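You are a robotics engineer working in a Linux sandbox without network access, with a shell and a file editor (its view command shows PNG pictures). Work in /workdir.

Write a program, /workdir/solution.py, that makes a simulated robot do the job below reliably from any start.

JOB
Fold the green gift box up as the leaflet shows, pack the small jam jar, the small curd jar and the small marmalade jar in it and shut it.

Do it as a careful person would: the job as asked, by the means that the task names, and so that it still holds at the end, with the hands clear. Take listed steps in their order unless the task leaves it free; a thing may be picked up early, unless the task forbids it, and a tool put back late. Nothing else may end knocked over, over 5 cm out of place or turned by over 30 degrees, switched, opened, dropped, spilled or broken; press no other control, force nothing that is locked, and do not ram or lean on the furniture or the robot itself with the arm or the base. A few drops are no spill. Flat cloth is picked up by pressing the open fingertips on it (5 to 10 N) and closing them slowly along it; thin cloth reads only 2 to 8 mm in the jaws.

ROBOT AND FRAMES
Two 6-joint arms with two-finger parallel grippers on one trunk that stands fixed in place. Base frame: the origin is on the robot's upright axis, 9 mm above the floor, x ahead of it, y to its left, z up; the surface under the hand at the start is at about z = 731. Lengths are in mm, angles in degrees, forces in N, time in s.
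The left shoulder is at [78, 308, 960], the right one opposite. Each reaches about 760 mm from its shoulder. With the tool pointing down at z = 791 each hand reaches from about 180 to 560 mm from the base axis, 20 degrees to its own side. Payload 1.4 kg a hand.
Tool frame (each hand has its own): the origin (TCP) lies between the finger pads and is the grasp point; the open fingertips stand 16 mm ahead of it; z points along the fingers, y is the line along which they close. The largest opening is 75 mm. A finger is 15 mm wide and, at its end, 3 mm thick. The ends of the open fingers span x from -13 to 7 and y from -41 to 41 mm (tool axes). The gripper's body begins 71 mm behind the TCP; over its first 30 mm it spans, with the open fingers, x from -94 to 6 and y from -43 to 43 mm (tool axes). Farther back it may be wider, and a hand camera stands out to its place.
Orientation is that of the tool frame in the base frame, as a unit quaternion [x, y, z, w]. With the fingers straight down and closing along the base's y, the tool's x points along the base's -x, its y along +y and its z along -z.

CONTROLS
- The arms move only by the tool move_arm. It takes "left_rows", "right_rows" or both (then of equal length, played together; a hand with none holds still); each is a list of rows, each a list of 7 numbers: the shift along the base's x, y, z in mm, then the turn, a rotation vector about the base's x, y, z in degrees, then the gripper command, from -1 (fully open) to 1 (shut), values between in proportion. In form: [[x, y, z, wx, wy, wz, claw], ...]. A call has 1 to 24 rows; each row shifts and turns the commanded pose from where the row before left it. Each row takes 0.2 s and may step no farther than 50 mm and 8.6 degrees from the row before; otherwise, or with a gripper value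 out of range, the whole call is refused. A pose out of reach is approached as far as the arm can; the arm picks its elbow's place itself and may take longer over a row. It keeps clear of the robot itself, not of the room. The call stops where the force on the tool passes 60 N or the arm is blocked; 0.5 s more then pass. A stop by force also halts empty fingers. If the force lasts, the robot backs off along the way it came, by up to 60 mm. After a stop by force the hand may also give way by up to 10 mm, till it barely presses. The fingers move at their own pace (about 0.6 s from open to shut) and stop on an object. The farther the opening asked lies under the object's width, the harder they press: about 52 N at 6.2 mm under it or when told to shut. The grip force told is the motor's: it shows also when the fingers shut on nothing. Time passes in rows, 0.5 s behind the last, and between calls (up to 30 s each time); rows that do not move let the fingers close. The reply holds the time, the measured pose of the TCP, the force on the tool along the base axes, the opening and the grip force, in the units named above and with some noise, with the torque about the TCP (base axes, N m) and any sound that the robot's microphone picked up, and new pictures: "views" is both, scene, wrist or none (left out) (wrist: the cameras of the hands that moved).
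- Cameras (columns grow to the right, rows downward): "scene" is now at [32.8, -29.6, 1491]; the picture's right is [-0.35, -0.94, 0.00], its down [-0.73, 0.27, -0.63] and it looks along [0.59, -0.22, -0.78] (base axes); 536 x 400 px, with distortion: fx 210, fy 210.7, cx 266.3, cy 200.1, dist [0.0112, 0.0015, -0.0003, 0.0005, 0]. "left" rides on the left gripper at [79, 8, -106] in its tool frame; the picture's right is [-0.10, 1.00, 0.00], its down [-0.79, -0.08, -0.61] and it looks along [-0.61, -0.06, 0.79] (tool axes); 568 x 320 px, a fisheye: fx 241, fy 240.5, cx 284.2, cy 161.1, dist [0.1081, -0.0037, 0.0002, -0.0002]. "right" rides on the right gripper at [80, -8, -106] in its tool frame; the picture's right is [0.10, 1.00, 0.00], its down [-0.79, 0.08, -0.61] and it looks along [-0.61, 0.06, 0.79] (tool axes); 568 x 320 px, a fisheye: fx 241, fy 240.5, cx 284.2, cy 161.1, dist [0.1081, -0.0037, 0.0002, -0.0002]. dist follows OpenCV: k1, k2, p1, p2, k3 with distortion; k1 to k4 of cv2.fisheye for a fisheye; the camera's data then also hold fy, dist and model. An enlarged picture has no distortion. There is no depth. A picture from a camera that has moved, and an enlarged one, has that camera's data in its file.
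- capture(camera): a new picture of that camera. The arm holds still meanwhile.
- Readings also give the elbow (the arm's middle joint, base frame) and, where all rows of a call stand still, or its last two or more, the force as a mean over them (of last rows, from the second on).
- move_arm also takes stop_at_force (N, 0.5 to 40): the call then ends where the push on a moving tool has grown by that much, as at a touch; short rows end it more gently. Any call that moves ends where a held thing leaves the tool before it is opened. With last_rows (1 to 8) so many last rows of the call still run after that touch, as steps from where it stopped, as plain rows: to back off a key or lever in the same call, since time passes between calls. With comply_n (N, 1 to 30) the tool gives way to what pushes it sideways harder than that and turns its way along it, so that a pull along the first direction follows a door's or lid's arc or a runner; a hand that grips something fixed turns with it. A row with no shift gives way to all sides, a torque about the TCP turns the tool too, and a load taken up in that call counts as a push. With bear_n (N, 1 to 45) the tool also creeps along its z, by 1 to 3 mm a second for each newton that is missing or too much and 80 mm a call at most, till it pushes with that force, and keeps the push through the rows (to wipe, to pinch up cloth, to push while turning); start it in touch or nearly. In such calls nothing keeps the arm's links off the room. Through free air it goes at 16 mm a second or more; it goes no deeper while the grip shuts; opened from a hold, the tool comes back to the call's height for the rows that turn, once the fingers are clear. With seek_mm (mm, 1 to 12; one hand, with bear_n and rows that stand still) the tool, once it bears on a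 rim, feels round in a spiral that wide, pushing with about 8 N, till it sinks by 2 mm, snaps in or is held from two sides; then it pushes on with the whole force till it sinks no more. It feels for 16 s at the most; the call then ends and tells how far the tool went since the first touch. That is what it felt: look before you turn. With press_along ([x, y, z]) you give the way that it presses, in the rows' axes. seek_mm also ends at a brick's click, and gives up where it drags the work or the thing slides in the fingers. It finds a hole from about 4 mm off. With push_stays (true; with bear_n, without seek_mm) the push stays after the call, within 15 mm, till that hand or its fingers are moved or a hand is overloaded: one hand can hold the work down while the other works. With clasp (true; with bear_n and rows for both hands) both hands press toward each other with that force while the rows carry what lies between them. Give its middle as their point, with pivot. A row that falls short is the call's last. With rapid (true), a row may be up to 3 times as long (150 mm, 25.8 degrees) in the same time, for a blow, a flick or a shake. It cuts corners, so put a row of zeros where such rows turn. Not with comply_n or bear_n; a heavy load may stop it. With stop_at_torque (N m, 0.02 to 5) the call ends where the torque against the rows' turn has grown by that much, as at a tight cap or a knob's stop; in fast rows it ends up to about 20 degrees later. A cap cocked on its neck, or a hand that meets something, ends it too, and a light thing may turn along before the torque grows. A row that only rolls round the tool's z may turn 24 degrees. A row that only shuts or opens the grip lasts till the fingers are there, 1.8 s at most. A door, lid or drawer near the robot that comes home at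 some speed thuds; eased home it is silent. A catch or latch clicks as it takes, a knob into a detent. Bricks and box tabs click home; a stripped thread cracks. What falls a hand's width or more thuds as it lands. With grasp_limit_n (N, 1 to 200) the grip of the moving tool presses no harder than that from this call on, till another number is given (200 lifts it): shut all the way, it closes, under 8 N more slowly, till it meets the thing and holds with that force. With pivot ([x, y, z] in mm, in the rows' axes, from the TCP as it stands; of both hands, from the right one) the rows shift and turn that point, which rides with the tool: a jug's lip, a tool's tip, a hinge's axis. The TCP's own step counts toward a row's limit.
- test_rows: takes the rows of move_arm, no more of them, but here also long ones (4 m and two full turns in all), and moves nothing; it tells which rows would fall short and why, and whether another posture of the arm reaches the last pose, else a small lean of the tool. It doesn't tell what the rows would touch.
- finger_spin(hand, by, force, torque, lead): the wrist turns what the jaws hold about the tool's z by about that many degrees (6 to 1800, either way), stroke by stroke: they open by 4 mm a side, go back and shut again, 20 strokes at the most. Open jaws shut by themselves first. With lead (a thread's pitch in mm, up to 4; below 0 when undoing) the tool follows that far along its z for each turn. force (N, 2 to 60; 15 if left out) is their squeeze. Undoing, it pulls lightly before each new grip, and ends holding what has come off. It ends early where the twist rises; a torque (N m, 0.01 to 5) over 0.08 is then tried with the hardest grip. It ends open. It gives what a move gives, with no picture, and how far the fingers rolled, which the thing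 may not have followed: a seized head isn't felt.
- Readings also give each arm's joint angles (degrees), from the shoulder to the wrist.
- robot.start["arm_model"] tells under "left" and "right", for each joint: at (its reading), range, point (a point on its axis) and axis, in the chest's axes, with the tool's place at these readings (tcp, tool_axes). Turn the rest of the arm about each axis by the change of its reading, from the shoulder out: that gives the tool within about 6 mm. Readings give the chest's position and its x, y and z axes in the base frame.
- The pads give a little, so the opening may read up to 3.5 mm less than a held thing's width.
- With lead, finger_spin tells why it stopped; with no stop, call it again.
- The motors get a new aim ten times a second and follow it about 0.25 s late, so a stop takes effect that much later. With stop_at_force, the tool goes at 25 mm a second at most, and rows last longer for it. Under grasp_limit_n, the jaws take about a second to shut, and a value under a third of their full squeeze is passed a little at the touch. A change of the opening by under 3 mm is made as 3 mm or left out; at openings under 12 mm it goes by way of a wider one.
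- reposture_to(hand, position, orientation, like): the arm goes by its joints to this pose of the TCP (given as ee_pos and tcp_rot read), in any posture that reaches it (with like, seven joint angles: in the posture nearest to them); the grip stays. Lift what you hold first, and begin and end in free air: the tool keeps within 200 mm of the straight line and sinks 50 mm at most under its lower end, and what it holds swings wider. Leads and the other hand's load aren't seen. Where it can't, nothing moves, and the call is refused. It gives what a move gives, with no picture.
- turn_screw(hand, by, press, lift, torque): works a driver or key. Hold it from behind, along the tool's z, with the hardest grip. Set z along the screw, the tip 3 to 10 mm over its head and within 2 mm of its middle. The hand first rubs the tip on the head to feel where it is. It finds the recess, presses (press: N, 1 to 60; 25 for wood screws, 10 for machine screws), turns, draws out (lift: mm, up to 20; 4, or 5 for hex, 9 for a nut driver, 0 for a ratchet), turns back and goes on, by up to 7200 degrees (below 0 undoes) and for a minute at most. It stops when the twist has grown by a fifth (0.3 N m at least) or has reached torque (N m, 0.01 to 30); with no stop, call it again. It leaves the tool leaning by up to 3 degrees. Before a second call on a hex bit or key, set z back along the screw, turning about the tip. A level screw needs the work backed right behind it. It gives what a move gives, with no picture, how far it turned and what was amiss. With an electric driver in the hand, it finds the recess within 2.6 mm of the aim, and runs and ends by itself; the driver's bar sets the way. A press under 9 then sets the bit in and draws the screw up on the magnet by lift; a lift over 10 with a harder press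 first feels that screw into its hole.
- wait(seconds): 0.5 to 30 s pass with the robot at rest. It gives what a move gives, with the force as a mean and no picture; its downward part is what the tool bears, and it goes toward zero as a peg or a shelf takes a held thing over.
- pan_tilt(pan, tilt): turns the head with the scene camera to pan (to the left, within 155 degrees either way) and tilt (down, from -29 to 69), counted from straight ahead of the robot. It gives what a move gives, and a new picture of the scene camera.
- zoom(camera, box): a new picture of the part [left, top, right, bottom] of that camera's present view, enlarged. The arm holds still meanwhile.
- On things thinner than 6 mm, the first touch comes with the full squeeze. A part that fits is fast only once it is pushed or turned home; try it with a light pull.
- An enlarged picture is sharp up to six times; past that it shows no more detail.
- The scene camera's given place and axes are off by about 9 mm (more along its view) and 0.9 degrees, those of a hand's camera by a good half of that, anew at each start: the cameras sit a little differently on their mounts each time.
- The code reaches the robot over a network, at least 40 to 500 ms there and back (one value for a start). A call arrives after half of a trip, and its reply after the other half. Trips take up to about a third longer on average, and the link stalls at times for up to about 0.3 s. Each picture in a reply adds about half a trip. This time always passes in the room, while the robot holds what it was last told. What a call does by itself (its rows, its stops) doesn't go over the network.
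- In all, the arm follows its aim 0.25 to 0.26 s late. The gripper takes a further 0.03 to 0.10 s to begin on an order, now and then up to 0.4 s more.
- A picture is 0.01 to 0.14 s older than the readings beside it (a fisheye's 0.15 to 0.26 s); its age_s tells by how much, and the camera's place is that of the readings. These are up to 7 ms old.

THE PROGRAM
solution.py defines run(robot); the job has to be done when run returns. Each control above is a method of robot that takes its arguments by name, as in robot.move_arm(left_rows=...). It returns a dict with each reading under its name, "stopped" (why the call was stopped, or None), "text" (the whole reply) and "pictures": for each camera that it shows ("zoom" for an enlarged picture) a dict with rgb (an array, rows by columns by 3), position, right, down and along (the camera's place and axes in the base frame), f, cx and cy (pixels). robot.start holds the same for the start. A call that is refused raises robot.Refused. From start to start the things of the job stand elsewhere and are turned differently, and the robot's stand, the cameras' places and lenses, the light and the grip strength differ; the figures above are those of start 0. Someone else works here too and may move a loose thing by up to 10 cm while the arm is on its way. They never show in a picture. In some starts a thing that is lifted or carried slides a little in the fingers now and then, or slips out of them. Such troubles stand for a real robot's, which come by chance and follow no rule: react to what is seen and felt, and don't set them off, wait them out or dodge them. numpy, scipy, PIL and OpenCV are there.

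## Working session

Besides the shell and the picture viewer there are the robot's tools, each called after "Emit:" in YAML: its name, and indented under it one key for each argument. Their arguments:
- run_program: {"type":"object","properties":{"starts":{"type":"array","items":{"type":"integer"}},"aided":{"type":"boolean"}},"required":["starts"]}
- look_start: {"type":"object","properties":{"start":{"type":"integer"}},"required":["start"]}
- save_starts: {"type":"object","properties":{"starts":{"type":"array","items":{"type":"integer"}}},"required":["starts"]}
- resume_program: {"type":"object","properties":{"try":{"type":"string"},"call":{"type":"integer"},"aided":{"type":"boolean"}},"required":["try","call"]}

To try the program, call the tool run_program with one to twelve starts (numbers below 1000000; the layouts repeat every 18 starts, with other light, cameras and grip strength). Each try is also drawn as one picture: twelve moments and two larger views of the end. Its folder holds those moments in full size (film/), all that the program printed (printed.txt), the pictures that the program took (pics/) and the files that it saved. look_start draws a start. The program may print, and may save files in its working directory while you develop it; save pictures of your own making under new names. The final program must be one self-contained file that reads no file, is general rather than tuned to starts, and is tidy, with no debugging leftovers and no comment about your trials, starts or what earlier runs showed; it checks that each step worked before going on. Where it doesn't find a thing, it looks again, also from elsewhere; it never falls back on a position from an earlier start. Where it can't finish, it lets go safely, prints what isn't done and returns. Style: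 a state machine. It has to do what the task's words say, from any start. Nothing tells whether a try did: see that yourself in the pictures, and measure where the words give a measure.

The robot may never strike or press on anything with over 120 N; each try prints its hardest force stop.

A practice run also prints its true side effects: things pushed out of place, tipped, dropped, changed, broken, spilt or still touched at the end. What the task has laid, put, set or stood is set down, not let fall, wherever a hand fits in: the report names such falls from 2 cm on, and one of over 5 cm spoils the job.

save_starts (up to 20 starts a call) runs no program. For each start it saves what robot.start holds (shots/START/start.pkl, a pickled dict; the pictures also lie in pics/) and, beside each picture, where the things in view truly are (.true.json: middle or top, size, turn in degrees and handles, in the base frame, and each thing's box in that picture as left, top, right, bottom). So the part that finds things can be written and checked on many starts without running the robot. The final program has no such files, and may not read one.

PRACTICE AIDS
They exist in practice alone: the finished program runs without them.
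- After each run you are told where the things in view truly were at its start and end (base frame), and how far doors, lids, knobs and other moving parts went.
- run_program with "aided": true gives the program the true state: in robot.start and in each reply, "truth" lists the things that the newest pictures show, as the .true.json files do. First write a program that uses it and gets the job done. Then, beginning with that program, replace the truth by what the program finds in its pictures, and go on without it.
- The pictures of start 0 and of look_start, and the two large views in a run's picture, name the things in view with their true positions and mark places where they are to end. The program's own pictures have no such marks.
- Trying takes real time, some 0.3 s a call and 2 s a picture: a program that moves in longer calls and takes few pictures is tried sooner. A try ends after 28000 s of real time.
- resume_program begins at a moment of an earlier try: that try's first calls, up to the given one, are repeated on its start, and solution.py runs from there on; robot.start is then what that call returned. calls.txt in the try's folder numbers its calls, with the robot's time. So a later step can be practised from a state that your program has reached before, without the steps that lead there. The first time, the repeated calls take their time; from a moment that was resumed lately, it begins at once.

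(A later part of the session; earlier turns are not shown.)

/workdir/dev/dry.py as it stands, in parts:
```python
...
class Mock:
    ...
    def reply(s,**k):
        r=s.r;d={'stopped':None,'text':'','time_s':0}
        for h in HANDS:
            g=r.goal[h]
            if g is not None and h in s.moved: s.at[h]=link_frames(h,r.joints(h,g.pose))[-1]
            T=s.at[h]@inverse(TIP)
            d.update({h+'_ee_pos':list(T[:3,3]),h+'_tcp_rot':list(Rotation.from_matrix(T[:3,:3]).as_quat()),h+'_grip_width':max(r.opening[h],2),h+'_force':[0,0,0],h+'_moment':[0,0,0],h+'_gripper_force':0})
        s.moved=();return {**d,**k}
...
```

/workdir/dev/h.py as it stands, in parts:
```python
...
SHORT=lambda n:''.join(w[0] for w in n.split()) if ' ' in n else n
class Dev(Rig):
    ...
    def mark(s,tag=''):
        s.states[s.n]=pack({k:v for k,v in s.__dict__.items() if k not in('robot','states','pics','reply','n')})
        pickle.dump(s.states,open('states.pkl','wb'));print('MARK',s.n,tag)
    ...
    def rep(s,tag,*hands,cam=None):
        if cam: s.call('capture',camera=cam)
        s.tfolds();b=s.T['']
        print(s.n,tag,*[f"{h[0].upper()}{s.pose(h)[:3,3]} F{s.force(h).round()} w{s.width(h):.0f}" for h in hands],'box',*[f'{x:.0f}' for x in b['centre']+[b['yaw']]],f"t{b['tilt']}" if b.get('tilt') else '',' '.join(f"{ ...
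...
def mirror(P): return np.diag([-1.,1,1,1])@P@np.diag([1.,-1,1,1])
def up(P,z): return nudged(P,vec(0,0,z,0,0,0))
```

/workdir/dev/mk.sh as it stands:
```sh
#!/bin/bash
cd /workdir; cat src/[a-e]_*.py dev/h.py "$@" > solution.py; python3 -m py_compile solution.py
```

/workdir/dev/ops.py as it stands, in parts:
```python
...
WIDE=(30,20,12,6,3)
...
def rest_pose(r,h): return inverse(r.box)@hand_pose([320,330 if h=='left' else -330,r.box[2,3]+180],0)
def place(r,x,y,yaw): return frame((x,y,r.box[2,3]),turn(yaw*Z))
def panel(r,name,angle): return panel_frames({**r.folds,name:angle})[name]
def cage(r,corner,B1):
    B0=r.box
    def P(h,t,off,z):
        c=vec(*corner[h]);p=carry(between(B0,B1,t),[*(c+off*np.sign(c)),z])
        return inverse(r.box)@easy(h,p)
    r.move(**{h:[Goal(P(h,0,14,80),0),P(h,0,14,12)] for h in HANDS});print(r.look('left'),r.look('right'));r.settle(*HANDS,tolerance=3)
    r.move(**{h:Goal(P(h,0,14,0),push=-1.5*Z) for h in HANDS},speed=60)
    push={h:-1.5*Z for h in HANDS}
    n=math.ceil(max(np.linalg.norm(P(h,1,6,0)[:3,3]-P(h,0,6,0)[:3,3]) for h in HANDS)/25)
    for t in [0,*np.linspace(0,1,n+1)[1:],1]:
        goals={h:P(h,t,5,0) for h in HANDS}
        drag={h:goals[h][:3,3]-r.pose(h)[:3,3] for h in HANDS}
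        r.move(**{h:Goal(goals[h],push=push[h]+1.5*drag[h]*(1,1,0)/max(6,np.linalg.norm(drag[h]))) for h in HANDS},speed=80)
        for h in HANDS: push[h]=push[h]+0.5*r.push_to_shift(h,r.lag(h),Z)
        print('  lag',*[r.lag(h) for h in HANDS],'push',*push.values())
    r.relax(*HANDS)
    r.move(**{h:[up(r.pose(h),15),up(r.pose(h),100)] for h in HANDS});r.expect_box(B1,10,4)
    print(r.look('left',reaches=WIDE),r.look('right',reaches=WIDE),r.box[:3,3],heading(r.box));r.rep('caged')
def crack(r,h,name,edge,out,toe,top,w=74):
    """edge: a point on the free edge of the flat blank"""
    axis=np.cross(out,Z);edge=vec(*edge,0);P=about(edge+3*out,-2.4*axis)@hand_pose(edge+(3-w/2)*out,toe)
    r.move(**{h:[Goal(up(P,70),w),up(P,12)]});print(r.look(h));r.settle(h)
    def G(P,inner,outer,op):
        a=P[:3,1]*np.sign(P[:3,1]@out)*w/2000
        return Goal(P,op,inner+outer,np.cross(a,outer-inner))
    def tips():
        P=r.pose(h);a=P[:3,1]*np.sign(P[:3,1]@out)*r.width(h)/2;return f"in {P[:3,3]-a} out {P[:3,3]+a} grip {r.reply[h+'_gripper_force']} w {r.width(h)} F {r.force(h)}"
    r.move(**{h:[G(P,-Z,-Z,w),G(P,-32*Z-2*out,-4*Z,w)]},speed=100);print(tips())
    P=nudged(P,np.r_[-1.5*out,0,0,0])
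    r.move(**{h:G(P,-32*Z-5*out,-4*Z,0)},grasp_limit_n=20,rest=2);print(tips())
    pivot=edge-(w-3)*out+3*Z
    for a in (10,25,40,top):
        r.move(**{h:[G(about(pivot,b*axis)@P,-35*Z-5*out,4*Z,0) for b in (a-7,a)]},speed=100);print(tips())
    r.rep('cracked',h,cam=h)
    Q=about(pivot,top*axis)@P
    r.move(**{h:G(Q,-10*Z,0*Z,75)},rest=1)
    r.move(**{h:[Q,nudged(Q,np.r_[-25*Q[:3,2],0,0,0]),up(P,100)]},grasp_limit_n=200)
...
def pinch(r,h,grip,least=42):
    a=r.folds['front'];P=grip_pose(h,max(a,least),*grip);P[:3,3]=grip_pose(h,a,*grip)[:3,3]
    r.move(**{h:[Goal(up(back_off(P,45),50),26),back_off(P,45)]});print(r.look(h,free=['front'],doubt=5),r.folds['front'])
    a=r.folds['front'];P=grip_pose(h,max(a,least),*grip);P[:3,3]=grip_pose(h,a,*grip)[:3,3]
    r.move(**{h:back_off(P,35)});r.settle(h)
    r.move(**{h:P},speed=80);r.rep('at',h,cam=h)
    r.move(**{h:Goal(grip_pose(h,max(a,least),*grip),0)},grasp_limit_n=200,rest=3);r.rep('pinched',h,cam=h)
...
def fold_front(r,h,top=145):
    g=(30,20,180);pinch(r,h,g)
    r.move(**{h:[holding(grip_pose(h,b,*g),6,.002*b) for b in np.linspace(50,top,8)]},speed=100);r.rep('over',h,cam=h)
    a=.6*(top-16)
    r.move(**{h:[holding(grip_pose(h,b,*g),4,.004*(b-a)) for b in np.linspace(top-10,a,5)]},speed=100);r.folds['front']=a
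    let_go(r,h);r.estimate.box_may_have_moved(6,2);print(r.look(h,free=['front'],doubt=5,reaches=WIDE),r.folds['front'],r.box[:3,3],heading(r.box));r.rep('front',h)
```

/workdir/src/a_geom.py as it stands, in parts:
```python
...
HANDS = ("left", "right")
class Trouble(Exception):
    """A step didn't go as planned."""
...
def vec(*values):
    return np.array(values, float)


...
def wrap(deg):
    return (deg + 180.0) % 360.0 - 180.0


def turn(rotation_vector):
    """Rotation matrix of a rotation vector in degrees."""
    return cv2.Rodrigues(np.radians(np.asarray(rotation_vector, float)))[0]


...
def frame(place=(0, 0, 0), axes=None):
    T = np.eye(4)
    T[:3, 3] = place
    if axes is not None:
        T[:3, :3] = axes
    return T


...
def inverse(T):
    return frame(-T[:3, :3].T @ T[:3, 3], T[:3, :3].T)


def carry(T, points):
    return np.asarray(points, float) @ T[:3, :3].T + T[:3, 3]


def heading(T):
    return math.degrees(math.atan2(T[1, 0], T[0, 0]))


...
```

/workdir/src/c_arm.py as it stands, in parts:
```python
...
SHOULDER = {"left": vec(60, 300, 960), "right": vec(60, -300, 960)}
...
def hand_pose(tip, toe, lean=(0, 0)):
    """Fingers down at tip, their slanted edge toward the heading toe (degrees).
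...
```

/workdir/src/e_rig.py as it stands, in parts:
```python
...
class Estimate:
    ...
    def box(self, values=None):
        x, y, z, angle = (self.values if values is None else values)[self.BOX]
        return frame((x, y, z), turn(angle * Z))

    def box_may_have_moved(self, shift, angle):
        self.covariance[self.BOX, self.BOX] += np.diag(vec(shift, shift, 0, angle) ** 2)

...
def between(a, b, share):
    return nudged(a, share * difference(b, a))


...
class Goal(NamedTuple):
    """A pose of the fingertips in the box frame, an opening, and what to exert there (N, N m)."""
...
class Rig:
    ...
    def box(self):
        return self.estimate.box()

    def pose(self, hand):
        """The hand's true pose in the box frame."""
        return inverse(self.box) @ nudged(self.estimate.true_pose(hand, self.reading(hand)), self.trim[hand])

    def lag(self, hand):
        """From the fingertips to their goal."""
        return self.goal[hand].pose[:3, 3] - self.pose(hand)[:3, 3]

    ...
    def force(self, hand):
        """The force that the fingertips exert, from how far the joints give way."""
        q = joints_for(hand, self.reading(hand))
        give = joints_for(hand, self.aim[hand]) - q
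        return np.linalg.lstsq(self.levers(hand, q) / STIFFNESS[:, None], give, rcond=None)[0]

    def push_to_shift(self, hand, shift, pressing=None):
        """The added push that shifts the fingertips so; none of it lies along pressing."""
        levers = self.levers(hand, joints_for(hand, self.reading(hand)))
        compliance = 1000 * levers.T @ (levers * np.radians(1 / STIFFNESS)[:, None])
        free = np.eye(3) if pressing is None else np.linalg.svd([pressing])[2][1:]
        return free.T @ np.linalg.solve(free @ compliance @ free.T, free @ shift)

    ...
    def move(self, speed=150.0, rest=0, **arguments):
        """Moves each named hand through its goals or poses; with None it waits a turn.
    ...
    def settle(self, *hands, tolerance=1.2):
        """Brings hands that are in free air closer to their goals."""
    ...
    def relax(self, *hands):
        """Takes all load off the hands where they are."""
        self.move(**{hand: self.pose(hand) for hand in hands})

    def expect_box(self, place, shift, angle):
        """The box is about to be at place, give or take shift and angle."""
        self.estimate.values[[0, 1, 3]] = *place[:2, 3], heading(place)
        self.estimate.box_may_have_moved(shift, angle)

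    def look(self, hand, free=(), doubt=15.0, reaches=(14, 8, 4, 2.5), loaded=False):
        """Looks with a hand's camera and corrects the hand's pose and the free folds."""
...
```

View /workdir/runs/037_start10/film.png

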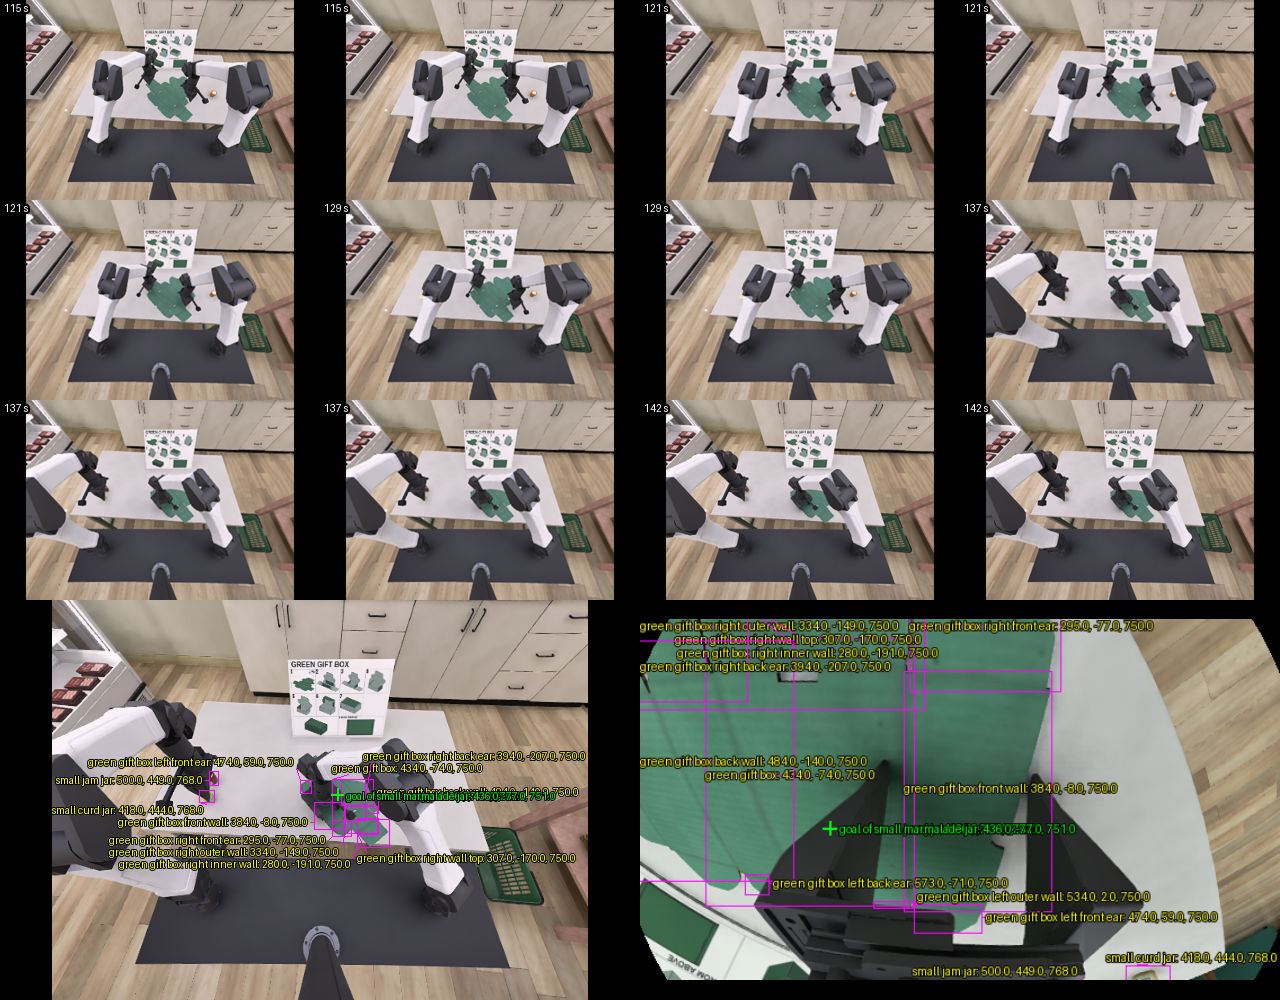

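```bash
cd /workdir && for i in 9 10 11 12 13 14 15 16 17 18; do echo "== e$i: $(grep -h '^def \|Dev(' dev/e$i.py | tr '\n' ';' | cut -c1-200)"; done; for d in runs/02[3-9]* runs/030*; do echo "== $d"; head -c 700 $d/printed.txt; done
```

```text
== e9: def run(robot):;    r=Dev(robot);
== e10: def run(robot):;    r=Dev(robot);
== e11: def padpose(tip,toe,lean,op,out):;def run(robot):;    r=Dev(robot);
== e12: def run(robot):;    r=Dev(robot,('019_start12',43));
== e13: def run(robot):;    r=Dev(robot);
== e14: def run(robot):;    r=Dev(robot);
== e15: def run(robot):;    r=Dev(robot,('023_start10',8));zt=r.box[2,3];
== e16: def easy(hand,tip):;def run(robot):;    r=Dev(robot,('024_start10',21));zt=r.box[2,3];
== e17: def run(robot):;    r=Dev(robot,('025_start10',39));h='right';log=[];
== e18: def easy(hand,tip,extra=0):;def run(robot):;    r=Dev(robot,('025_start10',39));zt=r.box[2,3];sync(r,*HANDS);
== runs/023_start10
[314, 371] [276, 344]
5 grip L[-238.8  183.3   14.8] F[ 0.  0. -0.] w43 box 378 13 750 -66  
MARK 8 
[239, 392] [277, 395]
  ! 13 None left hand out of reach, approached as far as the arm can: row 4 (row 4: the arm would meet the robot's body; short by 6.0 mm and 0.0 degrees)
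  ! 14 None left hand out of reach, approached as far as the arm can: row 1 (row 1: the arm would meet the robot's body; short by 5.0 mm and 0.0 degrees)
15 squeeze L[-149.   -77.6    5.3] F[-1. -0.  1.] w0 R[147.9 -76.7   0.6] F[ 2. -3.  4.] w0 box 378 13 750 -66  
  ! 16 None left hand out of reach, approached as far as the arm can: row 1 (row 1: the arm would meet the robot's body; short by 8.0 mm and 2.0 degrees)
17== runs/024_start10
[180, 211] [174, 206]
15 squeeze L[-146.6   75.8    2.4] F[-6. -4.  9.] w0 R[147.   78.7   2.2] F[ 3. -0.  4.] w0 box 378 13 750 -66  
17 moved L[-144.    78.3    0.1] F[-11. -11.  19.] w0 R[168.2  58.3   2.5] F[-0.  4. -0.] w0 box 371 10 750 -69  
[221, 223] [219, 221]
21 free L[-154.3   73.5   96.5] F[-1.  0. -2.] w0 R[154.4  76.4  96.1] F[-0.  0. -2.] w0 box 371 10 750 -69  
MARK 21 
== runs/025_start10
[218, 368] [244, 382]
25 low L[-151.3   68.    13.9] F[0. 0. 1.] w0 R[150.3 -61.1  15.9] F[0. 0. 0.] w0 box 371 10 750 -69  
26 low L[-150.7   66.2    5.1] F[-0. -1.  0.] w0 R[151.8 -66.    5.5] F[1. 1. 0.] w0 box 371 10 750 -69  
27 land L[-150.4   66.2   -1.3] F[-1. -0.  2.] w0 R[152.2 -66.5  -0.6] F[ 0. -1.  3.] w0 box 371 10 750 -69  
29 in L[-148.8   64.3   -1.2] F[-3.  1.  3.] w0 R[150.7 -65.8  -0.5] F[ 2. -2.  2.] w0 box 371 10 750 -69  
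31 t L[-148.1   66.7   -0.6] F[-5. -5.  4.] w0 R[150.3 -66.3  -0.8] F[3. 1. 6.] w0 box 371 10 750 -69  
   want [-120.5   89.5   -0. ] [136.6 -68.1  -0. ]
33 t L[-106.9  110.2   -1.4] F[-4. -5.  4.] w0 R[149.7 -67.1  -0.6] F[4. 4. 5.] w0 box 391 -6 75== runs/026_start10
arrive t 57.8 lag [ 1.7 -1.  -2.3 -0.4  0.3  0.2] dq [ 0.1  0.9 -0.7  0.1  0.4 -0.1] F [-1.6  0.2  0.9] M [-0.01, 0.01, 0.02]
wait t 59.6 lag [ 1.7 -1.  -2.4 -0.4  0.3  0.2] dq [ 0.1  0.9 -0.7  0.1  0.4 -0.1] F [-0.8  0.  -0.6] M [-0.05, -0.02, -0.06]
wait t 61.4 lag [ 1.7 -1.  -2.4 -0.4  0.3  0.2] dq [ 0.1  0.9 -0.7  0.1  0.4 -0.1] F [-0.8 -0.2  0. ] M [-0.01, -0.05, -0.04]
(3, 0, 60) t 62.4 lag [ 1.6 -1.8 -2.  -0.3  0.3 -0. ] dq [-0.1  0.8 -0.7  0.2  0.3 -0.1] F [-2.4 -0.2 -1.4] M [0.01, -0.09, 0.09]
(6, 0, 60) t 63.4 lag [ 0.7 -1.  -2.7 -0.4  0.4  0.1] dq [ 0.1  0.8 -0.5  0.1  0.4  0. ] F [-3.1  1.   0.2] M [0.02, -0.05, 0.02]
(6, 3, 60) t 64.4 lag [ 0.6 -0.5 -2.7 -0.4  0.6  0.1] dq [ 0.2== runs/027_start10
43 at L[-219.1  163.6   16.2] F[-0. -0. -0.] w75 R[191.1 216.9  16. ] F[ 0. -0.  0.] w75 box 388 -2 750 -89  
[array([ 0.2,  0.4, -0.2]), array([ 0.3, -0.1, -0. ])] {'left': array([-0.1,  1.3, -0.4,  0.1, -0.1,  0.3]), 'right': array([ 0. ,  0.8, -0.4,  0.2,  0.3,  0. ])}
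44 grip L[-219.5  163.4   13.9] F[-0. -0.  1.] w42 R[191.  216.6  15.4] F[ 0. -0.  0.] w43 box 388 -2 750 -89  
45 put L[-447.4  125.7   17. ] F[-0. -0. -1.] w42 R[427.5  69.8  25.9] F[ 0.  1. -5.] w43 box 388 -2 750 -89  
MARK 47 
[135, 250] [237, 374]
52 low L[-151.    65.7   11.8] F[ 0. -0.  0.] w0 R[151.1 -67.   12.1] F[ 0.  0. -0.] w0 box 388 -2 750 -89  
  lag [-0.3  0.5  1. ] [-0.3  1.2  0.9] push [-0.   0.1 -3. ] [-== runs/028_start10
  pin [190, 263] lag [ 3.4 -1.3  0.3] F [  0.3  -0.5 -24.7]
MARK 76 
  down [134, 232] [-1.5  4.5 -0.2] [-0.3  0.5 -2.4]
  in [-0.9 -5.3 -1. ] [-0.7  4.7 -1.5]
86 a6 R[ 14.  -24.6  41.5] F[-0.  0.  1.] w45 box 429 15 750 -87  
     lag [ 16.3 -63.6 -37.8] next [-0.4 10.  -2.2]
88 a14 R[ 17.6 -36.   34.8] F[ 0. -0. -1.] w45 box 429 15 750 -87  
     lag [ 12.6 -49.  -28.4] next [-0.5 10.  -5.6]
90 a24 R[ 27.5 -57.1  23.8] F[-0.  0. -1.] w45 box 429 15 750 -87  
     lag [  2.8 -29.6  -6.9] next [-0.5 10.  -6.3]
92 a34 R[ 33.4 -68.4  22.8] F[ 0. -0. -0.] w45 box 429 15 750 -87  
     lag [ -3.1 -20.3   6.2] next [-0.6 10.  -5.7]
94 a44 R[ 35.6 -74.6  25.8] F[-0.  0. -0.] w45 box 429 15 750 -87== runs/029_start10
[131, 223]
75 low R[ 29.3 -80.4  14.3] F[-0. -0. -0.] w74 box 419 18 750 -91  
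in [ 28.1 -45.    3.7] out [  27.8 -119.1    0.7] grip 0.1 F [ 0.2  0.3 -2.5]
in [ 30.  -49.2  -1.2] out [  29.7 -123.3   -3.4] grip 0.1 F [  0.   -2.7 -25.9]
[119, 220] in [ 28.2 -45.8   1.6] out [  27.6 -119.9   -1.7] grip 0.1 F [  0.   -2.7 -25.9]
MARK 78 
in [ 27.6 -46.6   1.9] out [  27.1 -114.5   -1.2] grip 15.3 F [ -0.1  -2.8 -26.8]
80 closed R[ 27.4 -80.5   0.4] F[ -0.  -3. -27.] w68 box 417 18 750 -91  
MARK 80 
82 a4 R[ 27.1 -79.5   3.5] F[ -0.  -5. -19.] w68 box 417 18 750 -91  front=3
in [ 27.3 -45.5   3.4] out [  26.9 -113.4    3.6] grip 14.2 F [ -0.3  -4.6 -18.9]
84 a10 R[ 27.3 -78.2   7. ] F[ -0.  -== runs/030_start10
[231, 377] [130, 249]
  lag [6.6 7.6 0.1] [ 0.9 -0.3  0.2] push [ 0.5  0.4 -1.5] [ 0.1 -0.  -1.5]
  lag [-2.2 -6.2  0.5] [-2.3 -4.1 -0.1] push [ 0.4  0.  -1.5] [-0.2 -0.3 -1.5]
  lag [-1.8 -4.8  0.5] [-1.2 -1.9 -0. ] push [ 0.3 -0.2 -1.5] [-0.3 -0.4 -1.5]
  lag [-1.  -2.5  0.5] [ 0.5 -1.5  0. ] push [ 0.3 -0.4 -1.5] [-0.3 -0.5 -1.5]
  lag [ 2.4 -1.2  0.4] [ 2.6 -6.3 -0.1] push [ 0.5 -0.5 -1.5] [-0.1 -0.8 -1.5]
  lag [7.1 8.7 0.3] [ 3.6 -6.5  0.2] push [ 1.  -0.  -1.5] [ 0.1 -1.2 -1.5]
  lag [21.7 25.2  0.2] [ 0.5 -3.5  0.1] push [ 2.5  1.3 -1.5] [ 0.1 -1.4 -1.5]
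  lag [ -9.4 -13.8  -1.1] [-6.1 12.2 -0.2] push [ 1.9  0.6 -1.5] [-0.3 -0.7 -1.5]
[256, 268] [266, 397] [426.9 -54.2 748.4] -138.13
```

```bash
cd /workdir && python3 - <<'EOF'
s=open('dev/ops.py').read()
a=s.index("def cage");b=s.index("def crack")
s=s[:a]+'''def drag(r,h,P,B1,press=12):
    r.move(**{h:[Goal(up(P,70),75),up(P,10)]});print(r.look(h));r.settle(h,tolerance=3)
    r.move(**{h:Goal(P,push=-2*Z)},speed=30);r.move(**{h:Goal(P,push=-press*Z)},speed=80)
    P0=r.pose(h);B0=r.box;way=inverse(B0)@B1@P;d=(way[:3,3]-P[:3,3]);d=d/max(15,np.linalg.norm(d))
    n=math.ceil(max(abs(wrap(heading(B1)-heading(B0)))/20,np.linalg.norm(B1[:3,3]-B0[:3,3])/100))
    push=press*(.25*d-Z)
    r.move(**{h:[Goal(P,push=push)]+[Goal(inverse(B0)@between(B0,B1,(i+1)/n)@P,push=push) for i in range(n)]},speed=120)
    for i in range(3):
        print('lag',r.lag(h),'push',push,r.reply[h+'_force'])
        if r.lag(h)@d<5: break
        push=push+r.push_to_shift(h,r.lag(h),Z);r.move(**{h:Goal(way,push=push)},speed=80)
    Q=r.pose(h);r.move(**{h:[Q,up(Q,30),up(Q,100)]});r.expect_box(B0@Q@inverse(P0),8,3);print('expect',r.box[:3,3],heading(r.box))
    print(r.look(h,reaches=WIDE),r.box[:3,3],heading(r.box));r.rep('dragged')
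'''+s[b:]
s=s.replace("r.move(**{h:[G(P,-Z,-Z,w),G(P,-32*Z-2*out,-4*Z,w)]},speed=100);print(tips())","r.move(**{h:G(P,-Z,-Z,w)},speed=30);r.move(**{h:G(P,-32*Z-2*out,-4*Z,w)},speed=100);print(tips(),r.reply[h+'_force'])")
open('dev/ops.py','w').write(s)
EOF
cat > dev/e24.py <<'EOF'
def run(robot):
    r=Dev(robot,('027_start10',68))
    r.move(left=rest_pose(r,'left'))
    drag(r,'right',hand_pose([70,0,3],135),place(r,440,-120,-147))
    r.mark()
    crack(r,'right','front',(40,-114.4),-Y,180,55)
    r.folds['front']=25;r.estimate.box_may_have_moved(5,2);print(r.look('right',free=['front'],reaches=WIDE),r.folds['front']);r.rep('free','right');r.mark()
    fold_front(r,'right');r.move(right=rest_pose(r,'right'));r.mark()
EOF
dev/mk.sh dev/ops.py dev/e24.py && python3 dev/dry.py
```

```text
MARK 76 
MARK 89 
  ~~ pinch 92 [ 30. -86.  17.] r.f+:front 4
  ~~ pinch 94 [ 30. -80.  27.] r.f+:front 0
  ~~ let_go 99 [ 30. -60.  39.] r.f+:front 0, r.f-:front 0
MARK 103 
calls to 103
```

Emit:
resume_program:
  try: "027_start10"
  call: 68
  aided: true

```text
start 10: the program ran to its end; ended at 156 s after 40 calls; force stops 0; side effects: none; picture: runs/038_start10/film.png
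truly, at the start (base frame, mm): green gift box middle [378.0, 13.0, 750.0], turned -66.0 degrees; small jam jar middle [547.0, 221.0, 768.0], turned -179.0 degrees; green gift box inside top [381.0, 14.0, 751.0], turned -66.0 degrees; small curd jar middle [448.0, 307.0, 768.0], turned 30.0 degrees; small marmalade jar middle [609.0, -188.0, 768.0], turned 60.0 degrees; green gift box right front ear middle [350.0, -124.0, 750.0], turned to -0.0 degrees (shut 90.0, open 0.0); green gift box front wall middle [302.0, -22.0, 750.0], turned to 0.0 degrees (shut 90.0, open 0.0); green gift box right outer wall middle [429.0, -101.0, 750.0], turned to -0.0 degrees (shut 90.0, open 0.0); green gift box right wall top middle [444.0, -133.0, 750.0], turned to -0.0 degrees (shut 90.0, open 0.0); green gift box right inner wall middle [458.0, -164.0, 750.0], turned to -0.0 degrees (shut 90.0, open 0.0); green gift box right back ear middle [498.0, -56.0, 750.0], turned to 0.0 degrees (shut 90.0, open 0.0); green gift box left front ear middle [257.0, 81.0, 750.0], turned to -0.0 degrees (shut 90.0, open 0.0); green gift box back wall middle [454.0, 47.0, 750.0], turned to -0.0 degrees (shut 90.0, open 0.0); green gift box left outer wall middle [326.0, 126.0, 750.0], turned to -0.0 degrees (shut 90.0, open 0.0); green gift box left wall top middle [312.0, 158.0, 750.0], turned to -0.0 degrees (shut 90.0, open 0.0); green gift box left back ear middle [406.0, 149.0, 750.0], turned to 0.0 degrees (shut 90.0, open 0.0)
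truly, at the end (base frame, mm): green gift box middle [449.0, -101.0, 750.0], turned -129.0 degrees; small jam jar middle [500.0, 449.0, 768.0], turned -150.0 degrees; green gift box inside top [452.0, -104.0, 751.0], turned -129.0 degrees; small curd jar middle [418.0, 444.0, 768.0], turned 31.0 degrees; small marmalade jar middle [460.0, -416.0, 768.0], turned -8.0 degrees; green gift box right inner wall middle [326.0, -252.0, 750.0], turned to 0.0 degrees (shut 90.0, open 0.0); green gift box right wall top middle [348.0, -225.0, 750.0], turned to 0.1 degrees (shut 90.0, open 0.0); green gift box right outer wall middle [370.0, -198.0, 750.0], turned to 0.0 degrees (shut 90.0, open 0.0); green gift box right back ear middle [441.0, -240.0, 750.0], turned to 0.0 degrees (shut 90.0, open 0.0); green gift box right front ear middle [314.0, -137.0, 750.0], turned to 0.0 degrees (shut 90.0, open 0.0); green gift box right lid wing middle [510.0, -287.0, 750.0], turned to 0.0 degrees (shut 90.0, open 0.0); green gift box back wall middle [513.0, -154.0, 750.0], turned to -0.0 degrees (shut 90.0, open 0.0); green gift box lid middle [576.0, -205.0, 750.0], turned to 0.0 degrees (shut 90.0, open 0.0); green gift box front wall middle [385.0, -49.0, 750.0], turned to 0.0 degrees (shut 90.0, open 0.0); green gift box left front ear middle [456.0, 37.0, 750.0], turned to 0.0 degrees (shut 90.0, open 0.0); green gift box tuck flap middle [636.0, -254.0, 750.0], turned to 0.0 degrees (shut 90.0, open 0.0)
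truly, parts that move: green gift box right front ear turns from 90 (shut) to 0 (open) degrees: -0 at the start, -0 to -0 on the way, 0 at the end; green gift box front wall turns from 90 (shut) to 0 (open) degrees: 0 at the start, 0 to 0 on the way, 0 at the end; green gift box right outer wall turns from 90 (shut) to 0 (open) degrees: -0 at the start, -0 to -0 on the way, 0 at the end; green gift box right wall top turns from 90 (shut) to 0 (open) degrees: -0 at the start, -0 to 0.1 on the way, 0.1 at the end; green gift box right inner wall turns from 90 (shut) to 0 (open) degrees: -0 at the start, -0 to -0 on the way, 0 at the end; green gift box right back ear turns from 90 (shut) to 0 (open) degrees: 0 at the start, 0 to 0 on the way, 0 at the end; green gift box left front ear turns from 90 (shut) to 0 (open) degrees: -0 at the start, -0 to -0 on the way, 0 at the end; green gift box back wall turns from 90 (shut) to 0 (open) degrees: -0 at the start, -0 to -0 on the way, -0 at the end
[180, 352]
lag [-2.6 -4.7  0.7] push [  2.8  -0.9 -12. ] [6.0, 2.8, 8.9]
expect [ 444.1 -124.   748.4] -146.29844483179073
[8, 342] [ 448.9 -119.4  748.4] -144.06104426584895
76 dragged box 434 -96 750 -128  
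MARK 76 
[11, 227]
in [ 43.5 -44.7  -5.1] out [  43.3 -119.2   -4.9] grip 0.0 w 74.5 F [  0.1  -1.8 -34. ] [0.7, 0.2, 33.3]
in [ 43.1 -42.1  -4.6] out [  42.6 -114.3   -4.9] grip 16.2 w 72.2 F [  0.2   1.  -34.1]
in [ 39.3 -42.9   0.1] out [ 39.5 -91.2   5.4] grip 0.1 w 48.6 F [ -0.1  -2.5 -28.6]
in [ 39.3 -40.9   0.3] out [ 39.9 -67.5   9.3] grip 0.0 w 28.1 F [ -0.5  -2.5 -27.3]
in [ 38.6 -41.7   0.3] out [ 38.9 -46.6   3.3] grip 0.1 w 5.7 F [ -0.7  -1.7 -25.3]
in [ 39.  -39.3  -0.7] out [ 39.  -39.3  -0.7] grip 14.9 w 0.0 F [ -0.5  -0.4 -24.4]
90 cracked R[ 39.  -39.3  -0.7] F[ -0.  -0. -24.] w0 box 434 -96 750 -128  
[18, 287] 20.82339168008555
93 free R[ 43.2 -73.  103.9] F[-0.  0. -1.] w75 box 434 -96 750 -128  
MARK 93 
[35, 237] -1.5004359011617805
99 at R[ 26.1 -93.   15.9] F[-2.  5. -6.] w26 box 448 -101 750 -129  
101 pinched R[ 30.9 -81.   30.9] F[-1.  2. -1.] w0 box 449 -101 750 -129  
103 over R[ 36.3 -17.4   5.7] F[ 1.  0. -1.] w0 box 449 -101 750 -129  
[51, 260] 69.845447059538 [ 443.7 -101.6  748.4] -138.319723995003
107 front R[ 52.2 -71.9 127.8] F[-0.  1. -1.] w30 box 449 -101 750 -129  
MARK 108
```

```bash
cd /workdir && cat > dev/e25.py <<'EOF'
def run(robot):
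    r=Dev(robot,('027_start10',68))
    L=mirror(hand_pose([150,0,3],180,(25,0)))
    r.move(left=[Goal(up(L,70),0),up(L,10)],right=[Goal(hand_pose([60,0,70],180,(15,0)),0)]);print(r.look('left'),r.look('right'))
    r.move(left=Goal(L,push=-2*Z),speed=30);r.move(left=Goal(L,push=-32*Z),speed=80)
    for tag,toe,lean,op in (('upright',180,(10,0),0),('back',90,(40,0),0),('toe',180,(35,0),0)):
        P=hand_pose([70,0,3],toe,lean)
        r.move(right=[Goal(up(P,50),op),up(P,10)]);r.move(right=Goal(P,push=-2*Z),speed=30)
        out=[]
        for f in (0,2,4,6,8,10):
            r.move(right=Goal(P,push=-6*Z+f*X),speed=60);out.append(f"{f}: {r.pose('right')[0,3]:.0f} F{r.force('right')[[0,2]]}")
            if r.pose('right')[0,3]>105: break
        print(tag,*out,sep=' | ');r.rep('','left',cam='scene')
        Q=r.pose('right');r.move(right=[Q,up(Q,50)])
EOF
dev/mk.sh dev/ops.py dev/e25.py && python3 dev/dry.py
```

```text
calls to 103
```

Emit:
resume_program:
  try: "027_start10"
  call: 68
  aided: true

```text
start 10: the program ran to its end; ended at 145 s after 35 calls; force stops 0; side effects: preserves box left roll is still touched; picture: runs/039_start10/film.png
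truly, at the start (base frame, mm): green gift box middle [378.0, 13.0, 750.0], turned -66.0 degrees; small jam jar middle [547.0, 221.0, 768.0], turned -179.0 degrees; green gift box inside top [381.0, 14.0, 751.0], turned -66.0 degrees; small curd jar middle [448.0, 307.0, 768.0], turned 30.0 degrees; small marmalade jar middle [609.0, -188.0, 768.0], turned 60.0 degrees; green gift box right front ear middle [350.0, -124.0, 750.0], turned to -0.0 degrees (shut 90.0, open 0.0); green gift box front wall middle [302.0, -22.0, 750.0], turned to 0.0 degrees (shut 90.0, open 0.0); green gift box right outer wall middle [429.0, -101.0, 750.0], turned to -0.0 degrees (shut 90.0, open 0.0); green gift box right wall top middle [444.0, -133.0, 750.0], turned to -0.0 degrees (shut 90.0, open 0.0); green gift box right inner wall middle [458.0, -164.0, 750.0], turned to -0.0 degrees (shut 90.0, open 0.0); green gift box right back ear middle [498.0, -56.0, 750.0], turned to 0.0 degrees (shut 90.0, open 0.0); green gift box left front ear middle [257.0, 81.0, 750.0], turned to -0.0 degrees (shut 90.0, open 0.0); green gift box back wall middle [454.0, 47.0, 750.0], turned to -0.0 degrees (shut 90.0, open 0.0); green gift box left outer wall middle [326.0, 126.0, 750.0], turned to -0.0 degrees (shut 90.0, open 0.0); green gift box left wall top middle [312.0, 158.0, 750.0], turned to -0.0 degrees (shut 90.0, open 0.0); green gift box left back ear middle [406.0, 149.0, 750.0], turned to 0.0 degrees (shut 90.0, open 0.0)
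truly, at the end (base frame, mm): green gift box middle [419.0, 17.0, 750.0], turned -91.0 degrees; small jam jar middle [500.0, 449.0, 768.0], turned -150.0 degrees; green gift box inside top [423.0, 17.0, 751.0], turned -91.0 degrees; small curd jar middle [418.0, 444.0, 768.0], turned 31.0 degrees; small marmalade jar middle [460.0, -416.0, 768.0], turned -8.0 degrees; green gift box left wall top middle [421.0, 177.0, 750.0], turned to 0.1 degrees (shut 90.0, open 0.0); green gift box left inner wall middle [422.0, 211.0, 750.0], turned to 0.0 degrees (shut 90.0, open 0.0); green gift box left outer wall middle [421.0, 142.0, 750.0], turned to -0.0 degrees (shut 90.0, open 0.0); green gift box right outer wall middle [417.0, -108.0, 750.0], turned to 0.0 degrees (shut 90.0, open 0.0); green gift box left front ear middle [339.0, 131.0, 750.0], turned to 0.0 degrees (shut 90.0, open 0.0); green gift box left back ear middle [502.0, 129.0, 750.0], turned to 0.0 degrees (shut 90.0, open 0.0); green gift box right wall top middle [417.0, -142.0, 750.0], turned to 0.0 degrees (shut 90.0, open 0.0); green gift box right front ear middle [336.0, -94.0, 750.0], turned to 0.0 degrees (shut 90.0, open 0.0); green gift box right back ear middle [499.0, -96.0, 750.0], turned to 0.0 degrees (shut 90.0, open 0.0); green gift box right inner wall middle [416.0, -176.0, 750.0], turned to 0.0 degrees (shut 90.0, open 0.0); green gift box front wall middle [336.0, 19.0, 750.0], turned to 0.0 degrees (shut 90.0, open 0.0)
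truly, parts that move: green gift box right front ear turns from 90 (shut) to 0 (open) degrees: -0 at the start, -0 to -0 on the way, 0 at the end; green gift box front wall turns from 90 (shut) to 0 (open) degrees: 0 at the start, 0 to 0 on the way, 0 at the end; green gift box right outer wall turns from 90 (shut) to 0 (open) degrees: -0 at the start, -0 to -0 on the way, 0 at the end; green gift box right wall top turns from 90 (shut) to 0 (open) degrees: -0 at the start, -0 to -0 on the way, 0 at the end; green gift box right inner wall turns from 90 (shut) to 0 (open) degrees: -0 at the start, -0 to -0 on the way, 0 at the end; green gift box right back ear turns from 90 (shut) to 0 (open) degrees: 0 at the start, 0 to 0 on the way, 0 at the end; green gift box left front ear turns from 90 (shut) to 0 (open) degrees: -0 at the start, -0 to -0 on the way, 0 at the end; green gift box back wall turns from 90 (shut) to 0 (open) degrees: -0 at the start, -0 to -0 on the way, -0 at the end
[296, 404] [233, 302]
upright | 0: 70 F[-0.2 -8.1] | 2: 73 F[ 1.6 -8.1] | 4: 74 F[ 3.3 -8. ] | 6: 75 F[ 5.3 -8. ] | 8: 88 F[ 5.7 -7.8] | 10: 89 F[ 7.5 -8.1]
82  L[-156.5   -7.4   -2.3] F[  0.  -0. -32.] w0 box 419 17 750 -91  
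back | 0: 71 F[ 0.3 -5.6] | 2: 71 F[ 2.  -5.6] | 4: 72 F[ 3.8 -5.6] | 6: 73 F[ 5.6 -5.8] | 8: 74 F[ 7.1 -6.1] | 10: 76 F[ 8.3 -6.4]
92  L[-156.5   -7.4   -2.3] F[  0.  -0. -32.] w0 box 419 17 750 -91  
toe | 0: 71 F[-1.9 -9.3] | 2: 74 F[-0.1 -9.4] | 4: 74 F[ 1.7 -9.6] | 6: 76 F[ 3.4 -9.8] | 8: 76 F[ 5.1 -9.8] | 10: 79 F[  6.8 -10.3]
102  L[-156.5   -7.3   -2.3] F[  0.  -0. -32.] w0 box 419 17 750 -91
```

```bash
cd /workdir && python3 - <<'EOF'
s=open('dev/ops.py').read()
a=s.index("def drag");b=s.index("def crack")
s=s[:a]+'''def reaching(hand,tip,extra=0):
    tip=np.asarray(tip,float);d=tip[:2]-SHOULDER[hand][:2];far=np.linalg.norm(d)
    return hand_pose(tip,0,-d/far*np.clip((far-430)/4+extra,0,60)+vec(np.clip((290-tip[0])/1.7,0,40),0))
def drag(r,spots,B1,press=6):
    B0=r.box
    def P(h,t,z=3): return inverse(r.box)@reaching(h,carry(between(B0,B1,t),[*spots[h],z]))
    r.move(**{h:[Goal(P(h,0,80),0),P(h,0,14)] for h in HANDS});print(r.look('left'),r.look('right'));B0=r.box
    r.move(**{h:Goal(P(h,0),push=-2*Z) for h in HANDS},speed=30);r.move(**{h:Goal(P(h,0),push=-press*Z) for h in HANDS},speed=60)
    was=[r.pose(h)[:3,3] for h in HANDS]
    n=math.ceil(max(abs(wrap(heading(B1)-heading(B0)))/15,np.linalg.norm(B1[:3,3]-B0[:3,3])/80))
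    def G(h,t):
        d=(P(h,t+.01)[:3,3]-P(h,t)[:3,3])*100;return Goal(P(h,t),push=press*(.3*d/max(15,np.linalg.norm(d))-Z))
    r.move(**{h:[G(h,t) for t in np.linspace(0,1,n+1)] for h in HANDS},speed=120)
    print('lag',*[r.lag(h) for h in HANDS])
    now=[r.pose(h)[:3,3] for h in HANDS];r.relax(*HANDS)
    r.move(**{h:[up(r.pose(h),15),up(r.pose(h),100)] for h in HANDS})
    a,b=was[1]-was[0],now[1]-now[0];R=turn(math.degrees(math.atan2(b[1],b[0])-math.atan2(a[1],a[0]))*Z)
    r.expect_box(B0@frame((now[0]+now[1])/2-R@(was[0]+was[1])/2,R),6,2);print('expect',r.box[:3,3],heading(r.box))
    print(r.look('left',reaches=WIDE),r.look('right',reaches=WIDE),r.box[:3,3],heading(r.box));r.rep('dragged')
'''+s[b:]
open('dev/ops.py','w').write(s)
EOF
cat > dev/e24.py <<'EOF'
def run(robot):
    r=Dev(robot,('027_start10',68))
    drag(r,{'left':(-115,-85),'right':(125,30)},place(r,440,-120,-147))
    r.move(left=rest_pose(r,'left'));r.mark()
    crack(r,'right','front',(40,-114.4),-Y,180,55)
    r.folds['front']=25;r.estimate.box_may_have_moved(5,2);print(r.look('right',free=['front'],reaches=WIDE),r.folds['front']);r.rep('free','right');r.mark()
    fold_front(r,'right');r.move(right=rest_pose(r,'right'));r.mark()
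EOF
dev/mk.sh dev/ops.py dev/e24.py && python3 dev/dry.py
```

```text
MARK 79 
MARK 92 
  ~~ pinch 95 [ 30. -86.  17.] r.f+:front 4
  ~~ pinch 97 [ 30. -80.  27.] r.f+:front 0
  ~~ let_go 102 [ 30. -60.  39.] r.f+:front 0, r.f-:front 0
MARK 106 
calls to 106
```

Emit:
resume_program:
  try: "027_start10"
  call: 68
  aided: true

```text
start 10: the program ran to its end; ended at 158 s after 43 calls; force stops 0; side effects: none; picture: runs/040_start10/film.png
truly, at the start (base frame, mm): green gift box middle [378.0, 13.0, 750.0], turned -66.0 degrees; small jam jar middle [547.0, 221.0, 768.0], turned -179.0 degrees; green gift box inside top [381.0, 14.0, 751.0], turned -66.0 degrees; small curd jar middle [448.0, 307.0, 768.0], turned 30.0 degrees; small marmalade jar middle [609.0, -188.0, 768.0], turned 60.0 degrees; green gift box right front ear middle [350.0, -124.0, 750.0], turned to -0.0 degrees (shut 90.0, open 0.0); green gift box front wall middle [302.0, -22.0, 750.0], turned to 0.0 degrees (shut 90.0, open 0.0); green gift box right outer wall middle [429.0, -101.0, 750.0], turned to -0.0 degrees (shut 90.0, open 0.0); green gift box right wall top middle [444.0, -133.0, 750.0], turned to -0.0 degrees (shut 90.0, open 0.0); green gift box right inner wall middle [458.0, -164.0, 750.0], turned to -0.0 degrees (shut 90.0, open 0.0); green gift box right back ear middle [498.0, -56.0, 750.0], turned to 0.0 degrees (shut 90.0, open 0.0); green gift box left front ear middle [257.0, 81.0, 750.0], turned to -0.0 degrees (shut 90.0, open 0.0); green gift box back wall middle [454.0, 47.0, 750.0], turned to -0.0 degrees (shut 90.0, open 0.0); green gift box left outer wall middle [326.0, 126.0, 750.0], turned to -0.0 degrees (shut 90.0, open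 0.0); green gift box left wall top middle [312.0, 158.0, 750.0], turned to -0.0 degrees (shut 90.0, open 0.0); green gift box left back ear middle [406.0, 149.0, 750.0], turned to 0.0 degrees (shut 90.0, open 0.0)
truly, at the end (base frame, mm): green gift box middle [435.0, -101.0, 750.0], turned -133.0 degrees; small jam jar middle [500.0, 449.0, 768.0], turned -150.0 degrees; green gift box inside top [438.0, -104.0, 751.0], turned -133.0 degrees; small curd jar middle [418.0, 444.0, 768.0], turned 31.0 degrees; small marmalade jar middle [460.0, -416.0, 768.0], turned -8.0 degrees; green gift box right inner wall middle [302.0, -243.0, 750.0], turned to 0.0 degrees (shut 90.0, open 0.0); green gift box right wall top middle [325.0, -218.0, 750.0], turned to 0.1 degrees (shut 90.0, open 0.0); green gift box right back ear middle [417.0, -239.0, 750.0], turned to 0.3 degrees (shut 90.0, open 0.0); green gift box right outer wall middle [349.0, -193.0, 750.0], turned to 0.0 degrees (shut 90.0, open 0.0); green gift box right lid wing middle [483.0, -291.0, 750.0], turned to 0.0 degrees (shut 90.0, open 0.0); green gift box right front ear middle [298.0, -128.0, 750.0], turned to 0.3 degrees (shut 90.0, open 0.0); green gift box back wall middle [495.0, -158.0, 750.0], turned to -0.0 degrees (shut 90.0, open 0.0); green gift box lid middle [555.0, -214.0, 750.0], turned to 0.0 degrees (shut 90.0, open 0.0); green gift box front wall middle [375.0, -45.0, 750.0], turned to 0.0 degrees (shut 90.0, open 0.0); green gift box tuck flap middle [611.0, -267.0, 750.0], turned to 0.0 degrees (shut 90.0, open 0.0); green gift box left front ear middle [452.0, 36.0, 750.0], turned to 0.0 degrees (shut 90.0, open 0.0)
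truly, parts that move: green gift box right front ear turns from 90 (shut) to 0 (open) degrees: -0 at the start, -0 to 0.3 on the way, 0.3 at the end; green gift box front wall turns from 90 (shut) to 0 (open) degrees: 0 at the start, 0 to 0.1 on the way, 0 at the end; green gift box right outer wall turns from 90 (shut) to 0 (open) degrees: -0 at the start, -0 to 0.1 on the way, 0 at the end; green gift box right wall top turns from 90 (shut) to 0 (open) degrees: -0 at the start, -0 to 0.1 on the way, 0.1 at the end; green gift box right inner wall turns from 90 (shut) to 0 (open) degrees: -0 at the start, -0 to -0 on the way, 0 at the end; green gift box right back ear turns from 90 (shut) to 0 (open) degrees: 0 at the start, 0 to 0.3 on the way, 0.3 at the end; green gift box left front ear turns from 90 (shut) to 0 (open) degrees: -0 at the start, -0 to -0 on the way, 0 at the end; green gift box back wall turns from 90 (shut) to 0 (open) degrees: -0 at the start, -0 to -0 on the way, -0 at the end
[268, 395] [140, 239]
lag [ 5.2  4.  -0.7] [0.7 2.6 0.3]
expect [ 436.3 -118.1  748.4] -145.26451259541545
[30, 243] [25, 378] [ 434.7 -111.9  748.4] -145.27682837598275
78 dragged box 428 -98 750 -133  
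MARK 79 
[9, 224]
in [ 40.7 -45.2  -3.6] out [  40.9 -118.8   -3.5] grip 0.1 w 73.6 F [  0.1  -1.9 -34.4] [-1.9, -2.8, 33.1]
in [ 42.1 -44.8  -3.4] out [  41.9 -110.9   -3.7] grip 13.3 w 66.1 F [  0.1   0.9 -34.6]
in [ 38.5 -45.7   0.5] out [ 38.7 -93.7   5.9] grip 0.1 w 48.3 F [ -0.   -2.3 -28.2]
in [ 38.2 -44.7   0.7] out [ 38.7 -69.1   9.2] grip 0.0 w 25.9 F [ -0.3  -2.2 -26.9]
in [ 37.8 -45.3  -0. ] out [ 37.8 -45.3  -0. ] grip 21.8 w 0.0 F [ -0.4  -1.2 -24.2]
in [ 38.2 -42.6  -1.3] out [ 38.2 -42.6  -1.3] grip 21.6 w 0.0 F [ -0.2   0.7 -23.6]
91 cracked R[ 38.2 -42.6  -1.3] F[ -0.   1. -24.] w0 box 428 -97 750 -133  
[36, 288] 33.97781794797727
94 free R[ 38.5 -73.6 102.3] F[0. 1. 0.] w75 box 427 -98 750 -133  
MARK 94 
[55, 236] 3.2009663991022737
102 at R[ 27.3 -91.2  17.5] F[-2.  4. -5.] w26 box 435 -101 750 -133  
104 pinched R[ 31.8 -79.3  30.3] F[-1.  1. -1.] w0 box 435 -101 750 -133  
106 over R[ 36.7 -16.9   4.4] F[ 1.  0. -1.] w0 box 435 -101 750 -133  
[225, 367] 78.61597523190034 [ 434.8 -100.4  748.4] -133.83571397448247
110 front R[ 49.7 -82.6 124.8] F[-0.  1.  0.] w30 box 435 -101 750 -133  
MARK 111
```

```bash
cd /workdir && python3 - <<'EOF'
s=open('dev/ops.py').read()
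a=s.index("def drag");b=s.index("def crack")
s=s[:a]+'''def cage(r,spots,B1,press=4):
    B0=r.box
    def P(h,t,z=0): return inverse(r.box)@reaching(h,carry(between(B0,B1,t),[*spots[h],z]))
    r.move(**{h:[Goal(P(h,0,80),0),P(h,0,25)] for h in HANDS});print(r.look('left'),r.look('right'));B0=r.box
    r.move(**{h:P(h,0,10) for h in HANDS});r.settle(*HANDS,tolerance=2.5)
    r.move(**{h:Goal(P(h,0),push=-press*Z) for h in HANDS},speed=40);print('lag',*[r.lag(h) for h in HANDS])
    n=math.ceil(max(abs(wrap(heading(B1)-heading(B0)))/15,np.linalg.norm(B1[:3,3]-B0[:3,3])/60))
    def G(h,t):
        d=(P(h,t+.01)[:3,3]-P(h,t)[:3,3])*100;return Goal(P(h,t),push=press*(.6*d/max(15,np.linalg.norm(d))-Z))
    r.move(**{h:G(h,0) for h in HANDS})
    for t in np.linspace(0,1,n+1)[1:]:
        r.move(**{h:G(h,t) for h in HANDS},speed=100);print('lag',*[r.lag(h) for h in HANDS])
    was=[vec(*spots[h],0) for h in HANDS];now=[r.pose(h)[:3,3]*(1,1,0) for h in HANDS];r.relax(*HANDS)
    r.move(**{h:[up(r.pose(h),15),up(r.pose(h),100)] for h in HANDS})
    a,b=was[1]-was[0],now[1]-now[0];R=turn(math.degrees(math.atan2(b[1],b[0])-math.atan2(a[1],a[0]))*Z)
    r.expect_box(B0@frame((now[0]+now[1])/2-R@(was[0]+was[1])/2,R),8,3);print('expect',r.box[:3,3],heading(r.box))
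    look(r,'left',reaches=WIDE);look(r,'right',reaches=WIDE);r.rep('caged')
def look(r,h,**a):
    n,m=r.look(h,**a);b=r.T['']
    print(f'  look {h[0]} {n}/{m} err',r.box[:2,3]-b['centre'][:2],f"{wrap(heading(r.box)-b['yaw']):.1f}",*[f"{SHORT(k)}={r.folds[k]:.0f}/{r.T[k]['now']:.0f}" for k in a.get('free',())])
    if n<.3*m: r.mark();raise Trouble('lost')
'''+s[b:]
s=s.replace("print(r.look(h));r.settle(h)","look(r,h);r.settle(h)").replace("print(r.look(h,free=['front'],doubt=5),r.folds['front'])","look(r,h,free=['front'],doubt=5)").replace("print(r.look(h,free=['front'],doubt=5,reaches=WIDE),r.folds['front'],r.box[:3,3],heading(r.box));r.rep('front',h)","look(r,h,free=['front'],doubt=5,reaches=WIDE)")
open('dev/ops.py','w').write(s)
EOF
cat > dev/e24.py <<'EOF'
def run(robot):
    r=Dev(robot,('027_start10',68))
    cage(r,{'left':(-148,-62),'right':(148,62)},place(r,440,-120,-147))
    r.move(left=rest_pose(r,'left'));r.mark()
    crack(r,'right','front',(40,-114.4),-Y,180,55)
    r.folds['front']=25;r.estimate.box_may_have_moved(5,2);look(r,'right',free=['front'],reaches=WIDE);r.mark()
    fold_front(r,'right');r.move(right=rest_pose(r,'right'));r.mark()
EOF
dev/mk.sh dev/ops.py dev/e24.py && python3 dev/dry.py
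```

```text
MARK 83 
MARK 96 
  ~~ pinch 99 [ 30. -86.  17.] r.f+:front 4
  ~~ pinch 101 [ 30. -80.  27.] r.f+:front 0
  ~~ let_go 106 [ 30. -60.  39.] r.f+:front 0, r.f-:front 0
MARK 110 
calls to 110
```

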